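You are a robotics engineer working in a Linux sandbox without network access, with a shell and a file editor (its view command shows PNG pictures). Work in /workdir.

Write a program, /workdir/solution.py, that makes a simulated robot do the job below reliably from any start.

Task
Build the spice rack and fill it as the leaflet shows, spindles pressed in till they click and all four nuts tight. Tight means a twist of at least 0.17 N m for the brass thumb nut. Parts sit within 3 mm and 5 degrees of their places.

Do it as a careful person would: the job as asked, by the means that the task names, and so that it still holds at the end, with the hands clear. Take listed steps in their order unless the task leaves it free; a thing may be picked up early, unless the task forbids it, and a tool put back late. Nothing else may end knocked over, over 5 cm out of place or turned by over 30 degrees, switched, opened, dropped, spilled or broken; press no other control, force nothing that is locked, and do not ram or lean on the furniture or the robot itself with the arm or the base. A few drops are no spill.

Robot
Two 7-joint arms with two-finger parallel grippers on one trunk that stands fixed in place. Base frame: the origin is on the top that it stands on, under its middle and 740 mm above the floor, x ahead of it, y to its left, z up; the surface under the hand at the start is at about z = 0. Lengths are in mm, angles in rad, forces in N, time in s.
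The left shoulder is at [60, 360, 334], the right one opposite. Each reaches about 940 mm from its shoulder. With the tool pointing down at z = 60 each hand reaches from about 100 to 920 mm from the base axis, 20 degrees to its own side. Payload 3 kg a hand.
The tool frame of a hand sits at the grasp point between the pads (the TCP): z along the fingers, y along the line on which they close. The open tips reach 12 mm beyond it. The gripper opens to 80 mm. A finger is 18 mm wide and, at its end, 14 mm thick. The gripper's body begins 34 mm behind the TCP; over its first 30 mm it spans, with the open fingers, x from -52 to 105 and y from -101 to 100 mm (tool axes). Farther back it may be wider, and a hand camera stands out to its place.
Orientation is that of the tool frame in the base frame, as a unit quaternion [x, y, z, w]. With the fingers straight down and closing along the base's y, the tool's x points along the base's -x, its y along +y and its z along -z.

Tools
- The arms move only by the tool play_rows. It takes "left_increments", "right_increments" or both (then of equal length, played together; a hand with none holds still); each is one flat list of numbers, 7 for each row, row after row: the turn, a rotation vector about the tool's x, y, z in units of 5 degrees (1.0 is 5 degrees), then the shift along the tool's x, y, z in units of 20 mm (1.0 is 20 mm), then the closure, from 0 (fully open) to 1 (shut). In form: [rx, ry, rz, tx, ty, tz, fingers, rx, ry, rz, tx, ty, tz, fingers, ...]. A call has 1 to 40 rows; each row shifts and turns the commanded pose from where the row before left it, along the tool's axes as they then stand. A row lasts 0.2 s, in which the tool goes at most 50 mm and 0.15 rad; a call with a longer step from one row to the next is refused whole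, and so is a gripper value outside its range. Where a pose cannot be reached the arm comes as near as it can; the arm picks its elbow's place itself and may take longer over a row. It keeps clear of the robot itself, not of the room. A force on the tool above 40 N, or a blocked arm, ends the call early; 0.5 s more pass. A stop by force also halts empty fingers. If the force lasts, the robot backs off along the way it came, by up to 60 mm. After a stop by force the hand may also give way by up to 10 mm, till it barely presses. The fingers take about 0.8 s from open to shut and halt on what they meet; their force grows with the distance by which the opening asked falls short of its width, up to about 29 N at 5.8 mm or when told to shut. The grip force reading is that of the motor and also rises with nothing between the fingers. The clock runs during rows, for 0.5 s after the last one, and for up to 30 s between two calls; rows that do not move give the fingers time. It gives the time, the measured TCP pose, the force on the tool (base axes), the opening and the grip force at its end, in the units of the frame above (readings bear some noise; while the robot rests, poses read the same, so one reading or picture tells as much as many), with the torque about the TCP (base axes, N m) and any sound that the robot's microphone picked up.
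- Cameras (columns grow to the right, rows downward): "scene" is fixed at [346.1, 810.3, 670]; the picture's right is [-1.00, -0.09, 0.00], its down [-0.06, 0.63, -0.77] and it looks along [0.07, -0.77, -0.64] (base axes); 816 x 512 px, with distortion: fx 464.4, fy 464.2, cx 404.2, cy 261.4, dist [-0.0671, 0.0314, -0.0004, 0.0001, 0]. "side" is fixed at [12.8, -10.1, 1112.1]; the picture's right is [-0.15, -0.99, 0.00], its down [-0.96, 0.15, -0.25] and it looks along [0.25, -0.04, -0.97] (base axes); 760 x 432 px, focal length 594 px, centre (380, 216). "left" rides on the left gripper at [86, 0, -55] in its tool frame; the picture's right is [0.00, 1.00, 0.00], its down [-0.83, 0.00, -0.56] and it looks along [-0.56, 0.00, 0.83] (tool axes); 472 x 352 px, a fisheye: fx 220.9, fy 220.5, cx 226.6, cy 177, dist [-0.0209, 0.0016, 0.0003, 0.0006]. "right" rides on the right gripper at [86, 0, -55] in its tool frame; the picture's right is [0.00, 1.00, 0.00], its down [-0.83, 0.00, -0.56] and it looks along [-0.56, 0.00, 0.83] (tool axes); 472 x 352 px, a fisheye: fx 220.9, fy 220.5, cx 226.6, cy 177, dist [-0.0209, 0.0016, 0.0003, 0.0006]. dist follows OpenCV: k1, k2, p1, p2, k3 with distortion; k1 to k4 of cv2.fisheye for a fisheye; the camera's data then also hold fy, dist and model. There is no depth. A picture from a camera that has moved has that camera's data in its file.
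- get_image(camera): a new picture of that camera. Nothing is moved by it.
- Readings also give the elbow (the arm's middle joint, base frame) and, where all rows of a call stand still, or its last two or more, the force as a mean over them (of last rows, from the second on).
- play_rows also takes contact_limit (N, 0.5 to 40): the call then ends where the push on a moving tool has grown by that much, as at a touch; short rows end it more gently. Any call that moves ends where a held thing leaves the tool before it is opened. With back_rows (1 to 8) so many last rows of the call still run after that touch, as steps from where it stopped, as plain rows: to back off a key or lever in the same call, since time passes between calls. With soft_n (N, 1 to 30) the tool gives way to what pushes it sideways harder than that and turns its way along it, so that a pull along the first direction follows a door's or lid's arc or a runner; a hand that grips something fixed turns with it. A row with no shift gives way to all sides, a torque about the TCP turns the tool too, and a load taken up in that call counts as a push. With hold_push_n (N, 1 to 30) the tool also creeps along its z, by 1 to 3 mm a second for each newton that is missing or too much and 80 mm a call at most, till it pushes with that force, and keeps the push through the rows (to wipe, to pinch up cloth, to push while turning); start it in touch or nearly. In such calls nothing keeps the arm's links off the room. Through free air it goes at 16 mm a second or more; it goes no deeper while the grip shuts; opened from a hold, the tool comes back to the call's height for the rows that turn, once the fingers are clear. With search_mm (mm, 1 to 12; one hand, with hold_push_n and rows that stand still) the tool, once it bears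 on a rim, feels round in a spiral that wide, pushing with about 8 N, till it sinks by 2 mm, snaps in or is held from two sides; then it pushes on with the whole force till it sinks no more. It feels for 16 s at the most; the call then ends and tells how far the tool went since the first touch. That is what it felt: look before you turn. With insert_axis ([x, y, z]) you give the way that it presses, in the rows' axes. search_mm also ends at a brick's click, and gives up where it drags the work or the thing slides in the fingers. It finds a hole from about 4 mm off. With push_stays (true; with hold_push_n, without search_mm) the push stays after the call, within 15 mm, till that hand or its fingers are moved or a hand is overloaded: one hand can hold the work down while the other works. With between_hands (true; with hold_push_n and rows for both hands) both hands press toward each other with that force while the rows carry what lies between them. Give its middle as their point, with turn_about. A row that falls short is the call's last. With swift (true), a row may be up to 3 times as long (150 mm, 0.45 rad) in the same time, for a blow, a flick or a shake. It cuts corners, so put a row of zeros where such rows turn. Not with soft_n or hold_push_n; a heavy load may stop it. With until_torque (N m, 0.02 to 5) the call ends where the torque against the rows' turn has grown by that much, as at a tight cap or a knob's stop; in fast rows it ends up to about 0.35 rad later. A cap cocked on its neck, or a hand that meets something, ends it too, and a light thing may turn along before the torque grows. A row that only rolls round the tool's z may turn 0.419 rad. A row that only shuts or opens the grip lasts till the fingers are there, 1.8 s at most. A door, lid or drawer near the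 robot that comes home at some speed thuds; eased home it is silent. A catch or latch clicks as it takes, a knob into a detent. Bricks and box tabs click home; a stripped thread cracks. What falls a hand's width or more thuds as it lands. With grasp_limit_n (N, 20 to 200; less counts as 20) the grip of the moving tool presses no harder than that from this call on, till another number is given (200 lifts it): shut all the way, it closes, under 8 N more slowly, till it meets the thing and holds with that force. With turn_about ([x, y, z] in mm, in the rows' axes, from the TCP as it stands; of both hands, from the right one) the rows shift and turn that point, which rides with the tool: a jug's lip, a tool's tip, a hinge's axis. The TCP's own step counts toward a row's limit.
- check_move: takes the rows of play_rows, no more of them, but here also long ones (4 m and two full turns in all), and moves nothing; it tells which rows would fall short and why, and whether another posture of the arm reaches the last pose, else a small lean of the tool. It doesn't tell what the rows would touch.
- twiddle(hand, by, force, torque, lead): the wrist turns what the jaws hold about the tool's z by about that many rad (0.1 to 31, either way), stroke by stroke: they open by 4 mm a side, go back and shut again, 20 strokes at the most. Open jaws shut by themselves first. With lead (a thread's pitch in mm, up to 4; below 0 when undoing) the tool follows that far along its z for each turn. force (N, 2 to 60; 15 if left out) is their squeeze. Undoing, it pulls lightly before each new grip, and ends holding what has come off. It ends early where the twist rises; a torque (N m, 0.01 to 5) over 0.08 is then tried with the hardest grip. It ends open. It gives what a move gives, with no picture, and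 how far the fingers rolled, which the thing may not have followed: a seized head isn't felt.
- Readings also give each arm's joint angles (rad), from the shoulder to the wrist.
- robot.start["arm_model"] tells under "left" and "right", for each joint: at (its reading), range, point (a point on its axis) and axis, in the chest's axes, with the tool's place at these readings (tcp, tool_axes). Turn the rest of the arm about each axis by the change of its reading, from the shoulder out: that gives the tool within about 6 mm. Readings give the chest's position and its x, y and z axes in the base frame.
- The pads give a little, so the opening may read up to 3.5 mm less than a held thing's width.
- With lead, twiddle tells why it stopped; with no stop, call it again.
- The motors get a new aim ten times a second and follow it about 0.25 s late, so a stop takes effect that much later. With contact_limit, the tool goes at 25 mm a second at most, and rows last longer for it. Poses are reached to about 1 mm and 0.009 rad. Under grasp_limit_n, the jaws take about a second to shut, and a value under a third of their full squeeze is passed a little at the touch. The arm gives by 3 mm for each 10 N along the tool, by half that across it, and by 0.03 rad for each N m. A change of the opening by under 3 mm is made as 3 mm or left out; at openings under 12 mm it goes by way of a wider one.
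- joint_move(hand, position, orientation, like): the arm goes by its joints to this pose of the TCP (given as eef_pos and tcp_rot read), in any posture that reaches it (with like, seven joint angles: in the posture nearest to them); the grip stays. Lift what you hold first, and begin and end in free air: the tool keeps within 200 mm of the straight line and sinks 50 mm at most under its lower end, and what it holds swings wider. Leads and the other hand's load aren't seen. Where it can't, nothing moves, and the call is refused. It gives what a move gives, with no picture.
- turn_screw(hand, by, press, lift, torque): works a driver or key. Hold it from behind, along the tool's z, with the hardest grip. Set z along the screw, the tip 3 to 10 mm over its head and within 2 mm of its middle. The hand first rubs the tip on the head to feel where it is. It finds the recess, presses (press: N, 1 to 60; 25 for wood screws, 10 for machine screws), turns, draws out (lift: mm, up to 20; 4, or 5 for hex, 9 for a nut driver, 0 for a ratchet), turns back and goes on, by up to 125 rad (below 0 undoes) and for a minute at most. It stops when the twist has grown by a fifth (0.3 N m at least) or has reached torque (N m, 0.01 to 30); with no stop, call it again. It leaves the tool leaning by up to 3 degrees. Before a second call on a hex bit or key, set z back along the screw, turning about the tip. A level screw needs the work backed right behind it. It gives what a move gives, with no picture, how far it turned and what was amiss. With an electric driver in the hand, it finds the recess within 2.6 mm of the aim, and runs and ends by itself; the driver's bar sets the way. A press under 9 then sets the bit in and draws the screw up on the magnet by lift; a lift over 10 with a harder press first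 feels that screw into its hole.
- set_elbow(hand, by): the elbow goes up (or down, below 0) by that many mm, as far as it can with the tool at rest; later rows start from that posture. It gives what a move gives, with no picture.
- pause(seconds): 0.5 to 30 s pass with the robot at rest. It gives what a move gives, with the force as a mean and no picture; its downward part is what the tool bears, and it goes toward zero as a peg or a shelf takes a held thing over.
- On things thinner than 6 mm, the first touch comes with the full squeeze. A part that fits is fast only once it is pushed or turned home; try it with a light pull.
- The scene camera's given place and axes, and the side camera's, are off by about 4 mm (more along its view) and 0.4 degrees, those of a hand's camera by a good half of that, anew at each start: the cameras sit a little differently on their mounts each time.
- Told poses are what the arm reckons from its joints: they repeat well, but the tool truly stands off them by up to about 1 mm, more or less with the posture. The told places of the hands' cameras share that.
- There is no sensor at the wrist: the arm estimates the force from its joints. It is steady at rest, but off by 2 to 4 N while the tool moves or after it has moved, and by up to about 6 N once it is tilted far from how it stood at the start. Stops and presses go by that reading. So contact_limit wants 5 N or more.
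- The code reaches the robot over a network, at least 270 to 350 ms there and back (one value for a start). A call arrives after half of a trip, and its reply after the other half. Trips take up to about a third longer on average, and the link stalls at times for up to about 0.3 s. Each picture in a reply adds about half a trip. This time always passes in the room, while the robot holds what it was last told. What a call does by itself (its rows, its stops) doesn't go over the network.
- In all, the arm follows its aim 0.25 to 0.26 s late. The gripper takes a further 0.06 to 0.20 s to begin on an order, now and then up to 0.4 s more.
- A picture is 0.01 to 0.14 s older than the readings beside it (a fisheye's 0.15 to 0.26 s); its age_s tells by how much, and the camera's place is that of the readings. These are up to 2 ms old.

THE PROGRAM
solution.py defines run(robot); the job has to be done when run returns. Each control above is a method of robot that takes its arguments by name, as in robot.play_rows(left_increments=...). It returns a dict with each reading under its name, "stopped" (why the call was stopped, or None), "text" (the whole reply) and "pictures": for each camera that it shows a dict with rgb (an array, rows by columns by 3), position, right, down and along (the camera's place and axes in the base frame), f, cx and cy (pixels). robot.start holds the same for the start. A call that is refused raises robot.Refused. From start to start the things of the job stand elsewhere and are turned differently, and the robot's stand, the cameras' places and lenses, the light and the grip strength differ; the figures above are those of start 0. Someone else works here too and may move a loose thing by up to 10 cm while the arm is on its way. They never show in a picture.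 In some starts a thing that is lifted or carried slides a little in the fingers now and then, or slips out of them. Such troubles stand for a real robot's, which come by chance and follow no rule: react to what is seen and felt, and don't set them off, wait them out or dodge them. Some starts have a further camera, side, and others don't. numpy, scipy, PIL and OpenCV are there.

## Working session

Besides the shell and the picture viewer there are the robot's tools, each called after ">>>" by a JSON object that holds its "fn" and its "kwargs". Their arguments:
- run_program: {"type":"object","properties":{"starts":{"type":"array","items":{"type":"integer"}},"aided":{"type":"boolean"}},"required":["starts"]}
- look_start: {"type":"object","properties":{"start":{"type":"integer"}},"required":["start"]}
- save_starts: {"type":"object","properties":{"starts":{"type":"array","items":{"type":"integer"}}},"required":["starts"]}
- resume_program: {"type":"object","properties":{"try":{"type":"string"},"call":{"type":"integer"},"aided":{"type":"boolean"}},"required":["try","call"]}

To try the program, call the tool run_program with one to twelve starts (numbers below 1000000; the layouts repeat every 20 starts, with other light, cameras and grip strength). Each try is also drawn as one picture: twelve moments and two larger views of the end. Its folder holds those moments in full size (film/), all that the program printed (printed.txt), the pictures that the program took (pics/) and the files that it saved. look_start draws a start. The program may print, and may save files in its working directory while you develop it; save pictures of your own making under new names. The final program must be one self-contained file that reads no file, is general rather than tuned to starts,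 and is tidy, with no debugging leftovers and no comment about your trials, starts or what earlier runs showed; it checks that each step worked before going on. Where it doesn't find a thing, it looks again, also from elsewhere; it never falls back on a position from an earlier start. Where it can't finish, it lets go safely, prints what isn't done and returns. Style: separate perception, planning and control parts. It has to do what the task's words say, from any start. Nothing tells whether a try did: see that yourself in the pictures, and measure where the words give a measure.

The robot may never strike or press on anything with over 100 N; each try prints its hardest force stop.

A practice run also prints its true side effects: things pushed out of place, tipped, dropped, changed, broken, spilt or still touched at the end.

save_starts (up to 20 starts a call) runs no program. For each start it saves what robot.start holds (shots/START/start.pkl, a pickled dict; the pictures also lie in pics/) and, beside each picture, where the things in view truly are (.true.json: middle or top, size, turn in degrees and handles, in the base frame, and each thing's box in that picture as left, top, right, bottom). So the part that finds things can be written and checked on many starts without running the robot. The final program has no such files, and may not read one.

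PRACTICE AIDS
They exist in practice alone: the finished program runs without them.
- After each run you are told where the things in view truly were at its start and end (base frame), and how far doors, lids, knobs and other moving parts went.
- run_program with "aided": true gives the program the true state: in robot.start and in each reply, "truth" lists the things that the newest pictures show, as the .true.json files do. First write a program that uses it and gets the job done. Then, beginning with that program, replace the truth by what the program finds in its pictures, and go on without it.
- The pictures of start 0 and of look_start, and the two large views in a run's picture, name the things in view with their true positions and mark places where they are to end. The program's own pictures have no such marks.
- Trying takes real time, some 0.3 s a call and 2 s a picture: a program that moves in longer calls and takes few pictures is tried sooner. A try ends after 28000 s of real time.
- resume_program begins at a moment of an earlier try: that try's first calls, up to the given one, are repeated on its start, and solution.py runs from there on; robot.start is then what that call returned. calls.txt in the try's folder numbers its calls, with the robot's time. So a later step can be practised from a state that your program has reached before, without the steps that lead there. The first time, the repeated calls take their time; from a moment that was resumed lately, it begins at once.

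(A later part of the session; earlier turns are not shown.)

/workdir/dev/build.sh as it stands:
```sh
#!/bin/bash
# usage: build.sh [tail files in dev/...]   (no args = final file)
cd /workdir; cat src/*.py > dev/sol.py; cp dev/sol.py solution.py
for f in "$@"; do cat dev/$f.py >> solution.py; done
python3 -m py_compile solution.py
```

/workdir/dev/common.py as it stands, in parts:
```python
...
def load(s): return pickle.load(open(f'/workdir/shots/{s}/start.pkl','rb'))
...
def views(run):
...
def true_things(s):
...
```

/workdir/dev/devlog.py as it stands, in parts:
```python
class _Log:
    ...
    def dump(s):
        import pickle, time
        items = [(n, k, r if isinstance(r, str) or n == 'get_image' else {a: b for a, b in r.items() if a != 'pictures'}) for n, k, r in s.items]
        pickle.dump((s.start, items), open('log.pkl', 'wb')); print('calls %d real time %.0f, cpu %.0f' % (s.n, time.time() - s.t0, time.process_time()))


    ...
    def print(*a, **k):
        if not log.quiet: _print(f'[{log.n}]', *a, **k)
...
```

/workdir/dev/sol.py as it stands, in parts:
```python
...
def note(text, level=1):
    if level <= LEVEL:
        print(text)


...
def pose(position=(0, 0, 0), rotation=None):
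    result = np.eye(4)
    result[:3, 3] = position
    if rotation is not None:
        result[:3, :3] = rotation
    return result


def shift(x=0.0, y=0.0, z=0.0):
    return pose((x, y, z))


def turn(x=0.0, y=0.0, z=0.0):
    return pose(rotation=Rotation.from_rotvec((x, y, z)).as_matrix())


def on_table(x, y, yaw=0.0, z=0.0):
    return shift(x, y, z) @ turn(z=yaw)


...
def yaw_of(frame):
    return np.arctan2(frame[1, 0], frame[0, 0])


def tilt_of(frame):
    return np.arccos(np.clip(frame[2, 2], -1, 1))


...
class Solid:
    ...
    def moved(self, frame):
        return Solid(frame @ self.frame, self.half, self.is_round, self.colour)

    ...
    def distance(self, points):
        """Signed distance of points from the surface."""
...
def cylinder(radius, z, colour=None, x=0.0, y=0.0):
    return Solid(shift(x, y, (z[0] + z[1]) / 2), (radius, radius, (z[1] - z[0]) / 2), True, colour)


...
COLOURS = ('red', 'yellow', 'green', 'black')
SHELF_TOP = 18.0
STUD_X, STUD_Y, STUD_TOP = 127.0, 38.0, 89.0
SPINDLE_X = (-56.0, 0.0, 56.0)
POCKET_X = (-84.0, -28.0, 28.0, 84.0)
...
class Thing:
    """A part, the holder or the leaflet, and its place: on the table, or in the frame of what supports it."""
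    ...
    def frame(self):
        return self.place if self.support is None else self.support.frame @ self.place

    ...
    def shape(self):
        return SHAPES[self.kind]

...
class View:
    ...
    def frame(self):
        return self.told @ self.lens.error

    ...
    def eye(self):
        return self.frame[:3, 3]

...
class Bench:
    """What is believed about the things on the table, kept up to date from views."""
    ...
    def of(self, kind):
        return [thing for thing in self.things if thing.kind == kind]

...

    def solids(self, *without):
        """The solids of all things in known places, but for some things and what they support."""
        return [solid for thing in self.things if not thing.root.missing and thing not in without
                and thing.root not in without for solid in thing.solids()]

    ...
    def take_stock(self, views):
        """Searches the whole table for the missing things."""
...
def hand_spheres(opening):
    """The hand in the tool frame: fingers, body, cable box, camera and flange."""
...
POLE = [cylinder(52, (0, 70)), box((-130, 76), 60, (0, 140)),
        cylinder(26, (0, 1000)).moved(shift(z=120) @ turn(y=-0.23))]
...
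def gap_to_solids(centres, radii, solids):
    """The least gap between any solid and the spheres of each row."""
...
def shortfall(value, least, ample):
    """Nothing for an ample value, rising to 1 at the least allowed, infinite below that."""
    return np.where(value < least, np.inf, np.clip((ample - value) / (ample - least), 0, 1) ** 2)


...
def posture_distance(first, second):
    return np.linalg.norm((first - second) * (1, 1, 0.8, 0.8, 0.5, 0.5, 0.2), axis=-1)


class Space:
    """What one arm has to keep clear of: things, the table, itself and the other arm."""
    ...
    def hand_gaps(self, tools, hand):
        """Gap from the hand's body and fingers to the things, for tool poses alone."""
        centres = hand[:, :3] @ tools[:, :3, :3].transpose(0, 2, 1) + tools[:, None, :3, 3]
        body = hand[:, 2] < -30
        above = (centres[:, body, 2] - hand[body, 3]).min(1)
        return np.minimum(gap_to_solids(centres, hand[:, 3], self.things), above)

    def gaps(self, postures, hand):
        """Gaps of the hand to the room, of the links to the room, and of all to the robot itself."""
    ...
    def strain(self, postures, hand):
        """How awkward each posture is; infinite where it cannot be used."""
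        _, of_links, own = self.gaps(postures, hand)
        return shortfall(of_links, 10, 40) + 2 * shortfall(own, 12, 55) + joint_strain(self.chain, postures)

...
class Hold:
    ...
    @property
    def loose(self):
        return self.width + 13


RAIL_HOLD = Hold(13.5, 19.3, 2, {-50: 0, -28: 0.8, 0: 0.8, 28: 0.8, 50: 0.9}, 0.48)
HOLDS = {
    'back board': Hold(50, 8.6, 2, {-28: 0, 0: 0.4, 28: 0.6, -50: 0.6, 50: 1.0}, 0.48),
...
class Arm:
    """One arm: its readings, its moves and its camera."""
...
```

```bash
cd /workdir; cat > src/f_grasps.py <<'E'


# ======================================================================================================
# Planning: grasps and transfers
# ======================================================================================================

DOWN = turn(y=np.pi)
CEILING = 108.0
TILTS = (0.0, 0.12, 0.24, 0.36, 0.48, 0.62, 0.76, 0.9, 1.1, 1.3, 1.5)


def raised(frame, height):
    return shift(z=height) @ frame


class Hold:
    """How a kind of part is held: the TCP's height on it, the jaws' reading, and the freedom that is left.

    `turns` counts the turns about z that leave the part as it is, and `offsets` maps places along the
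    part to how unwelcome they are. The hand may tilt about the line on which its jaws close.
    """

    def __init__(self, height, width, turns, offsets, most_tilt, across=0.0, spare=18.0):
        self.width, self.wide, self.loose = width, width + spare, width + spare - 5
        self.turns = np.array([turn(z=2 * np.pi * i / turns) for i in range(turns)])
        tilts = sorted({sign * tilt for tilt in TILTS for sign in (1, -1) if tilt <= most_tilt})
        self.grasps = np.array([shift(x, 0, max(height, 1.5 + 12 * np.cos(t) + 9 * abs(np.sin(t))))
                                @ turn(z=across) @ DOWN @ turn(y=t) for x in offsets for t in tilts])
        self.costs = np.array([cost + 2.5 * abs(t) for cost in offsets.values() for t in tilts])


RAIL_HOLD = Hold(13.5, 19.3, 2, {-50: 0, -25: 0.8, 0: 0.8, 50: 0.9, -85: 1.2, 85: 1.8, -110: 2.5, 110: 2.5}, 0.9)
HOLDS = {
    'shelf': Hold(24.5, 12.5, 2, {0: 0}, 0.24, across=np.pi / 2, spare=27),
    'back board': Hold(50, 8.6, 2, {-28: 0, 0: 0.4, 28: 0.6, -55: 0.6, 55: 1.0, -85: 2.0, 85: 2.0}, 0.9),
    'spindle': Hold(54, 12.8, 24, {0: 0}, 0.9),
    'end board': Hold(44, 21.6, 2, {0: 0, -16: 0.5, 16: 0.5}, 1.3),
    'grooved rail': RAIL_HOLD,
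    'bored rail': RAIL_HOLD,
    'nut': Hold(14, 21.0, 24, {0: 0}, 0.9),
    **{f'{colour} jar': Hold(85, 43.5, 24, {0: 0}, 1.5) for colour in COLOURS},
}


class Seat:
    """Where a kind of part belongs on the shelf, and how far above that it meets what it goes into."""

    def __init__(self, kind, place, entry):
        self.kind, self.place, self.entry = kind, place, entry


def seats_of(jar_order):
    """The leaflet's steps, in their order."""
    return [Seat('back board', shift(0, STUD_Y, 12), 6),
            *(Seat('spindle', shift(x, -STUD_Y, 8), 10) for x in SPINDLE_X),
            *(Seat('end board', on_table(x, 0, np.pi / 2, SHELF_TOP), 71) for x in (STUD_X, -STUD_X)),
            Seat('grooved rail', shift(0, STUD_Y, 68), 21), Seat('bored rail', shift(0, -STUD_Y, 68), 21),
            *(Seat('nut', shift(x * STUD_X, y * STUD_Y, 78), 11) for x, y in ((1, 1), (-1, -1), (1, -1), (-1, 1))),
            *(Seat(f'{colour} jar', shift(x, 0, 10), 8) for colour, x in zip(jar_order, POCKET_X))]


class Stop:
    """One end of a transfer: the part's pose, and the arm's postures above it and at it."""

    def __init__(self, cost, frame=None, postures=None):
        self.cost, self.frame, self.postures = cost, frame, postures


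def stops_at(space, frames, grasps, opening, least_lift, near=None):
    """For each grasp, the easiest way down to a part that may stand in any of the poses."""
    hand = hand_spheres(opening)
    tools = frames @ grasps[:, None]
    costs = 2 * shortfall(space.hand_gaps(tools.reshape(-1, 4, 4), hand), 1.4, 8).reshape(tools.shape[:2])
    postures, strains = np.zeros(costs.shape + (2, 7)), np.full(costs.shape, np.inf)
    for lift, extra in ((max(CEILING - frames[0, 2, 3], least_lift), 0.0), (least_lift, 1.0)):
        wanted = np.isfinite(costs) & (strains.min(1, keepdims=True) > 2 * extra)
        if wanted.any():
            found, strain = space.reach(np.stack([raised(tools[wanted], lift), tools[wanted]], 1), hand)
            better = strain + extra < strains[wanted]
            postures[wanted] = np.where(better[:, None, None], found, postures[wanted])
            strains[wanted] = np.minimum(strain + extra, strains[wanted])
    costs += strains
    order = costs if near is None else costs + 0.25 * posture_distance(postures[:, :, 0], near)
    return [Stop(costs[i, j], frames[j], postures[i, j]) for i, j in enumerate(order.argmin(1))]


class Transfer:
    """One arm takes a thing and sets it down: at its seat, or for the time being on the table."""

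    def __init__(self, arm, thing, grasp, start, end, cost, seat=None):
        self.arm, self.thing, self.grasp, self.start, self.end = arm, thing, grasp, start, end
        self.cost, self.seat = cost, seat


def cheapest(options):
    options = [option for option in options if option is not None and np.isfinite(option.cost)]
    return min(options, key=lambda option: option.cost, default=None)


class Planner:
    """Chooses arms, grasps and places to put things by, from what is believed about the table."""

    def __init__(self, arms, bench):
        self.arms, self.bench = arms, bench

    def space(self, arm, *without, alone=False):
        return Space(arm.chain, arm.other.chain, self.bench.solids(*without), None if alone else arm.other.posture)

    def stops(self, arm, thing, frame, grasps, opening, seat=None, without=(), near=None):
        """The ways down to a thing, if it stood at the frame."""
        hold = HOLDS[thing.kind]
        space = self.space(arm, thing, *without, alone=True)
        space.things += [s.moved(frame) for s in thing.shape[thing.kind == 'shelf':]]
        found = stops_at(space, frame @ hold.turns, grasps, opening, max(seat.entry + 14, 36) if seat else 36, near)
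        if seat and seat.kind == 'nut':
            for stop, grasp in zip(found, grasps):
                stop.cost += self._twirling(space, stop, grasp) if np.isfinite(stop.cost) else 0
        return found

    @staticmethod
    def _twirling(space, stop, grasp):
        """The strain of turning the hand all round over a stud, which takes an upright hand."""
        if tilt_of(DOWN @ grasp) > 0.11:
            return np.inf
        postures = np.tile(stop.postures[1], (16, 1))
        postures[:, 6] = np.linspace(space.chain.low[6], space.chain.high[6], 16)
        of_hand, _, own = space.gaps(postures, hand_spheres(36))
        return float(shortfall(of_hand.min(), 1.0, 1.5) + shortfall(own.min(), 8, 40))

    def transfer(self, things, goal, seat=None, without=(), arms=None):
        """The easiest way for one arm to bring one of the things straight to the goal."""
        hold, best = HOLDS[things[0].kind], None
        for low, high in ((-1, 0.65), (0.65, 1.7), (1.7, np.inf)):
            chosen = np.flatnonzero((hold.costs > low) & (hold.costs <= high))
            if seat and seat.kind == 'nut':
                chosen = chosen[hold.costs[chosen] == 0]
            for arm in arms or self.arms:
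                if not len(chosen) or best and best.cost < low + 0.6:
                    continue
                ends = self.stops(arm, things[0], goal, hold.grasps[chosen], hold.loose, seat, without)
                usable = [(i, end) for i, end in zip(chosen, ends) if hold.costs[i] + end.cost < (best.cost if best else np.inf)]
                for thing in things if usable else ():
                    starts = self.stops(arm, thing, thing.frame, hold.grasps[[i for i, _ in usable]], hold.wide, None, without)
                    best = cheapest([best] + [Transfer(arm, thing, hold.grasps[i], start, end, hold.costs[i] + start.cost + end.cost, seat)
                                              for (i, end), start in zip(usable, starts)])
        return best

    def free_spots(self, thing, count, shun=()):
        """Poses for a thing on the open table before the robot, the roomiest and handiest first."""
        yaws = [0.0] if thing.shape[0].is_round else np.arange(6) * np.pi / 6
        frames = np.array([on_table(x, y, yaw) for yaw in yaws for x in range(180, 520, 20) for y in range(-380, 381, 20)])
        spheres = thing.shape[0].spheres(25)
        centres = spheres[:, :3] @ frames[:, :3, :3].transpose(0, 2, 1) + frames[:, None, :3, 3]
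        room = gap_to_solids(centres, spheres[:, 3], self.bench.solids(thing) + self.bench.fixed + list(shun))
        reach = np.array([np.linalg.norm(frames[:, :2, 3] - arm.chain.shoulder[:2], axis=1) for arm in self.arms])
        costs = (2 * shortfall(room, 22, 110) + (np.maximum(330 - reach, 0) / 100 + np.maximum(reach - 640, 0) / 100).sum(0)
                 + 0.3 * np.linalg.norm(frames[:, :2, 3] - (330, 0), axis=1) / 200)
        spots = []
        while len(spots) < count and np.isfinite(costs.min()):
            spots.append(frames[costs.argmin()])
            alike = np.abs(frames[:, :2, 0] @ spots[-1][:2, 0]) > 0.8
            costs[alike & (np.linalg.norm(frames[:, :2, 3] - spots[-1][:2, 3], axis=1) < 70)] = np.inf
        return spots

    def relay(self, things, seat, bound):
        """A first leg to a free spot from where the thing can be brought to its seat, if both cost less than the bound."""
        best = None
        for spot in self.free_spots(things[0], 6):
            second = self.transfer([Thing(seat.kind, spot)], self.bench.shelf.frame @ seat.place, seat)
            first = second and second.cost < bound - 1.5 and self.transfer(things, spot)
            if first and first.cost + second.cost + 1.5 < bound:
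                best, bound = first, first.cost + second.cost + 1.5
                if second.cost < 1.5 and first.end.cost < 1.5:
                    break
        return best

    def clearing(self, things, seat):
        """A transfer that takes a loose thing out of the hand's way."""
        goal = self.bench.shelf.frame @ seat.place
        places = [goal] + [thing.frame for thing in things]
        shunned = [cylinder(110, (0, 50)).moved(pose((*place[:2, 3], 0))) for place in places]
        for other in self.bench.loose():
            if other not in things and min(other.solids()[0].distance(place[:3, 3]) for place in places) < 130:
                spots = self.free_spots(things[0], 1)
                if self.transfer(things, goal, seat, [other]) or spots and self.transfer(things, spots[0], None, [other]):
                    best = cheapest(self.transfer([other], spot) for spot in self.free_spots(other, 3, shunned))
                    if best:
                        return best
        return None

    def next_transfer(self, seat):
        """What to do next so that the seat gets its part."""
        things = [thing for thing in self.bench.of(seat.kind) if thing.support is not self.bench.shelf]
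        direct = self.transfer(things, self.bench.shelf.frame @ seat.place, seat)
        if direct and direct.cost < 3 or things[0].support is self.bench.holder and direct:
            return direct
        relay = things[0].support is None and self.relay(things, seat, direct.cost if direct else np.inf)
        return relay or direct or self.clearing(things, seat)

    def hardship(self, frame, seats, bound):
        """How hard the rack would be to build on a shelf at the frame; infinite once that passes the bound."""
        shelf, total = self.bench.shelf, 0.0
        place, shelf.place = shelf.place, frame
        for seat in seats[11:7:-1] + seats[5::-1]:
            thing, hold = self.bench.of(seat.kind)[0], HOLDS[seat.kind]
            if thing.support is None:
                easy = hold.costs < 0.7
                cost = min(stop.cost + extra for arm in self.arms for extra, stop in zip(hold.costs[easy], self.stops(
                    arm, thing, frame @ seat.place, hold.grasps[easy], hold.loose, seat, self.bench.loose())))
            else:
                transfer = self.transfer(self.bench.of(seat.kind), frame @ seat.place, seat, self.bench.loose())
                cost = transfer.cost if transfer else np.inf
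            total += max(cost - 1.5, 0)
            if total >= bound:
                break
        shelf.place = place
        return total if total < bound else np.inf

    def better_site(self, seats):
        """A transfer of the shelf to where the hands get at it, if they hardly do where it stands."""
        shelf, best = self.bench.shelf, None
        bound = self.hardship(shelf.frame, seats, np.inf) - 4
        note(f'hardship {bound + 4:.1f}', 2)
        for spot in self.free_spots(shelf, 10) if bound > 0 else ():
            transfer = self.transfer([shelf], spot)
            hardship = self.hardship(transfer.end.frame, seats, bound) if transfer else np.inf
            note(f'  site {np.round(spot[:2, 3])} {np.degrees(yaw_of(spot)):.0f} {transfer and transfer.cost} {hardship:.1f}', 3)
            if hardship < bound:
                best, bound = transfer, hardship - 1
                if bound <= 0:
                    break
        return best
E
python3 - <<'E'
s=open('/workdir/src/c2_search.py').read()
s=s.replace('''    def solids(self, *without):''','''    def loose(self):
        """The parts that stand on the table by themselves."""
        return [thing for thing in self.things if thing.support is None and not thing.missing
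                and thing not in (self.leaflet, self.shelf, self.holder)]

    def solids(self, *without):''')
open('/workdir/src/c2_search.py','w').write(s)
s=open('/workdir/src/e_planning.py').read()
s=s.replace("2 * shortfall(own, 12, 55)","2.5 * shortfall(own, 7, 55)")
open('/workdir/src/e_planning.py','w').write(s)
E
dev/build.sh; cd dev; cat > feas.py <<'E'
from common import *
import sol,sys,time
from sol import *
import os
LF=json.load(open('leaflets.json')); NUT=json.load(open('nuts.json')) if os.path.exists('nuts.json') else {}
def setup(n):
    st=load(n)
    class R: start=st
    A={h:Arm(R,h,dict(st)) for h in('left','right')}; A['left'].other=A['right']; A['right'].other=A['left']
    T=true_things(n)
    T.append(Thing('leaflet',on_table(*LF.get(str(n),(560,0,-1.57)))))
    if str(n) in NUT: T.append(Thing('nut',on_table(*NUT[str(n)])))
    return A,T
def bench(A,T):
    B=Bench(POLE+A['left'].chain.stand+A['right'].chain.stand); T=list(T)
    for t in list(B.things):
        if t.support is None:
            c=[x for x in T if x.kind==t.kind]
            if c: t.place,t.missing=c[0].frame,False; T.remove(c[0])
            else: B.things.remove(t)
    B.jar_order=COLOURS; return B
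if __name__=='__main__':
  sol.LEVEL=int(os.environ.get('L',1))
  for n in map(int,sys.argv[1:]):
    A,T=setup(n); B=bench(A,T); P=Planner(list(A.values()),B); t0=time.time(); seats=seats_of(COLOURS); out=[]
    def say(t): return f"{t.thing.kind[:2]}{t.arm.name[0]}{t.cost:.1f}"+(f"(t{tilt_of(DOWN@t.grasp):.1f})" if t.cost>2 else '')
    t=P.better_site(seats)
    if t: out.append('SHELF'+say(t)+str(np.round(t.end.frame[:2,3]))); B.shelf.place=t.end.frame
    out.append('%.0fs'%(time.time()-t0))
    for seat in seats:
        if not [x for x in B.of(seat.kind) if x.support is not B.shelf]: continue
        for k in range(4):
            t=P.next_transfer(seat)
            if not t: out.append(seat.kind+'!!!'); x=[x for x in B.of(seat.kind) if x.support is not B.shelf][0]; x.place,x.support=seat.place,B.shelf; break
            out.append(say(t)+('' if t.seat else '>'))
            if t.seat: t.thing.place,t.thing.support=seat.place,B.shelf; break
            t.thing.place=t.end.frame
        else: out.append('LOOP')
    print(n,' '.join(out),'%.0fs'%(time.time()-t0),flush=True)
E
python3 - <<'E'
import json
from common import *
import sol
from sol import *
out={}
for run in ['006_start%d'%i for i in (1,4,5,6,7,8,9,12)]+['005_start0']:
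    V0,A,st=views(run); V=[v for v in V0 if v.eye[2]>300]; n=int(run.split('start')[1]); T=[t for t in true_things(n) if t.kind=='nut']
    B=Bench(POLE+A['left'].chain.stand+A['right'].chain.stand); B.take_stock(V)
    out[n]=max(B.of('nut'),key=lambda t:min(np.linalg.norm(t.frame[:2,3]-x.frame[:2,3]) for x in T)).frame[:2,3].tolist()
json.dump(out,open('nuts.json','w'))
E
export OMP_NUM_THREADS=1 OPENBLAS_NUM_THREADS=1; (python3 feas.py 0 1 2 4 5 > /tmp/f1 2>&1 &  python3 feas.py 6 7 9 16 19 > /tmp/f2 2>&1; wait); cat /tmp/f1 /tmp/f2
```

```text
0 SHELFshl0.0[280. -20.] 14s bal0.1 spl0.2 spl0.2 spl0.3 enr0.1 enl0.6 grl0.5 bol0.2 nur0.1 nur2.5(t0.0) nur1.3> nur0.1 yer0.1> nul3.4(t0.0) rer0.7 yel0.4 grr0.6 bll0.5 24s
1 SHELFshl0.0[ 240. -100.] 21s bar2.8(t0.5) spl0.6 spl0.7 spl2.5(t0.1) enl0.5 enr0.2 grr0.8 bol3.2(t0.0) nul0.1 nul3.6(t0.0) nur1.4> nul0.9 nul3.0(t0.0) rer1.4 yel0.4 grr5.0(t0.9) bll0.4 63s
2 SHELFshr0.3[360. 200.] 4s bar0.1 spr0.2 spr0.2 spl0.2 enl0.1 enl3.8(t0.6)> enr0.2 grl1.9 bol0.2 nur0.1 nur2.9(t0.0) nul1.3 rer1.5 yer0.4 grl0.6 blr0.4 12s
4 2s bal0.1 spl0.2 spl0.2 spl0.2 enl0.1 enr0.6 grr0.8 bol0.9 nul0.1 nur0.1 nul0.4 nur1.2 rer0.4 yel0.4 grr3.8(t0.8) bll1.1 21s
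5 4s bar2.1(t0.2) spr1.0 spr1.0 spl1.5 enr0.2 enr2.7(t0.1) grl0.2 bor0.9 nul0.1 nul0.2 nul1.2 nul2.9(t0.0) rel0.1 yel0.4 grl1.9 bll0.4 11s
6 2s bar0.1 spl0.2 spr0.2 spr0.2 enr1.0 enr3.3(t0.1) grl4.6(t0.2) bol1.2 nur0.6 nul2.1(t0.0) nul5.6(t0.4)> nur0.4 nut!!! rel0.6 yel0.5 grr0.4 bll1.6 37s
7 2s bar0.1 spr0.2 spr0.2 spr0.2 enr0.4 enr2.3(t0.0) grl1.3 bol1.3 nur0.1 nur0.9 nul2.1(t0.0) nur3.5(t0.1)> nur0.1 rer1.6 yer1.2 grr0.4 bll0.6 7s
9 5s bar2.1(t0.4) spr1.6 spr2.0(t0.6) spr2.5(t0.6) enl0.9 enr1.2 grl0.2 bol0.4 nul0.1 nul0.2 nur0.8> nul1.4 nur3.0(t0.0) rer1.2 yel0.4 grr3.7(t0.9) bll1.2 37s
16 SHELFshl0.0[500. 300.] 7s bar0.2 spl1.1 spr0.6 spr0.5 enr0.1 enl0.1 grr0.3 bol2.4(t0.0) nur0.1 nul0.1 nur0.9 rer2.0 yel0.4 grr2.7(t0.8) blr0.4 11s
19 2s bar0.1 spr0.2 spr0.2 spl0.3 enr0.6 enr2.4(t0.6)> enr0.4 grl0.6 bol1.1 nur0.1 nul0.9> nur0.4 nul8.0(t0.5)> nul0.1 rel1.1 yer0.4 grl0.5 bll0.4 18s
```

```bash
cd /workdir/dev; cat > d1.py <<'E'
from feas import *
A,T=setup(6); B=bench(A,T); P=Planner(list(A.values()),B); seats=seats_of(COLOURS)
print([np.round(t.frame[:2,3]) for t in B.of('nut')])
B.things=[t for t in B.things if 'rail' not in t.kind and t.kind!='end board']
h=HOLDS['nut']; np.set_printoptions(linewidth=200,precision=1,suppress=True)
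for t in B.of('nut'):
  for a in A.values(): print(np.round(t.frame[:2,3]),a.name,np.array([s.cost for s in P.stops(a,t,t.frame,h.grasps,h.wide)]))
for sp in P.free_spots(t,3): print(sp[:2,3],np.array([s.cost for s in P.stops(A['left'],t,sp,h.grasps,h.loose)]))
print(Space(a.chain,a.other.chain,[]).hand_gaps(h.grasps,hand_spheres(40)))
E
python3 d1.py
```

```text
[array([160., 416.]), array([136., 546.]), array([452., 236.]), array([246., 341.])]
[160. 416.] left [inf inf inf 5.3 4.4 inf inf inf inf inf inf inf inf inf 4.1]
[160. 416.] right [inf inf inf 4.1 inf inf inf inf inf inf inf inf inf inf 3.6]
[136. 546.] left [inf inf inf 2.2 2.3 1.9 1.9 2.1 1.9 2.  2.3 1.4 0.7 0.2 1.2]
[136. 546.] right [inf inf inf inf inf inf inf inf inf inf inf inf inf inf inf]
[452. 236.] left [inf inf inf 1.8 inf 0.4 0.1 0.  0.1 0.5 0.7 1.  inf inf inf]
[452. 236.] right [inf inf inf 1.6 inf 0.1 0.  0.  0.  0.4 0.1 0.2 inf inf inf]
[246. 341.] left [inf inf inf 4.2 2.7 2.3 2.  2.2 2.3 2.1 2.6 2.7 1.7 1.2 1.9]
[246. 341.] right [inf inf inf 2.5 0.1 0.1 0.3 0.5 0.6 0.7 0.2 0.3 1.3 inf inf]
[200.   0.] [inf inf inf 0.9 0.3 0.2 0.4 0.1 0.5 0.3 0.3 0.2 0.2 0.1 1.3]
[200. -80.] [inf inf inf 0.9 0.1 0.1 0.1 0.1 0.1 0.1 0.1 0.1 0.1 0.1 1.3]
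[200.  80.] [inf inf inf 1.3 0.3 0.4 0.8 1.4 0.8 0.4 0.3 0.4 0.3 0.2 1.2]
[-41.2 -26.3 -11.2   3.7  16.1  28.   39.2  47.5  46.4  42.3  36.5  30.   21.6  12.5   3. ]
```

```bash
cd /workdir/dev; cat > d1.py <<'E'
from feas import *
A,T=setup(6); B=bench(A,T); P=Planner(list(A.values()),B); seats=seats_of(COLOURS)
for s in seats[:8]:
    t=[x for x in B.of(s.kind) if x.support is not B.shelf][0]; t.place,t.support=s.place,B.shelf
for s in seats[8:12]:
    t=P.next_transfer(s)
    while t and not t.seat: print('relay',t.thing.frame[:2,3],t.end.frame[:2,3]); t.thing.place=t.end.frame; t=P.next_transfer(s)
    if t: print(t.thing.frame[:2,3],t.cost); t.thing.place,t.thing.support=s.place,B.shelf
things=[x for x in B.of('nut') if x.support is not B.shelf]; print(things[0].frame[:2,3])
for spot in P.free_spots(things[0],6):
    a=P.transfer([Thing('nut',spot)],B.shelf.frame@s.place,s); b=P.transfer(things,spot); print(spot[:2,3],a and a.cost,b and b.cost)
h=HOLDS['nut']
for a in A.values(): print([x.cost for x in P.stops(a,things[0],B.shelf.frame@s.place,h.grasps[7:8],h.loose)],[x.cost for x in P.stops(a,things[0],B.shelf.frame@s.place,h.grasps[7:8],h.loose,s)],(B.shelf.frame@s.place)[:3,3])
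E
python3 d1.py
```

```text
[245.90611959 340.66478751] 0.6114729858033127
[136. 546.] 2.1357680377413364
relay [160. 416.] [200.   0.]
[200.   0.] 0.4498057154208536
[452. 236.]
[200.   0.] 0.10150410591799738 None
[200. -80.] 0.07925059707639938 None
[200.  80.] 0.4152931797209056 None
[260. -40.] 0.07925268821472035 None
[ 240. -140.] 0.07924402386154746 None
[260.  40.] 0.7577376204662951 None
[np.float64(0.07921428233883528)] [np.float64(0.07921428233883528)] [331.04479721  15.94737743  78.        ]
[np.float64(0.07924320663571988)] [np.float64(0.07924320663571988)] [331.04479721  15.94737743  78.        ]
```

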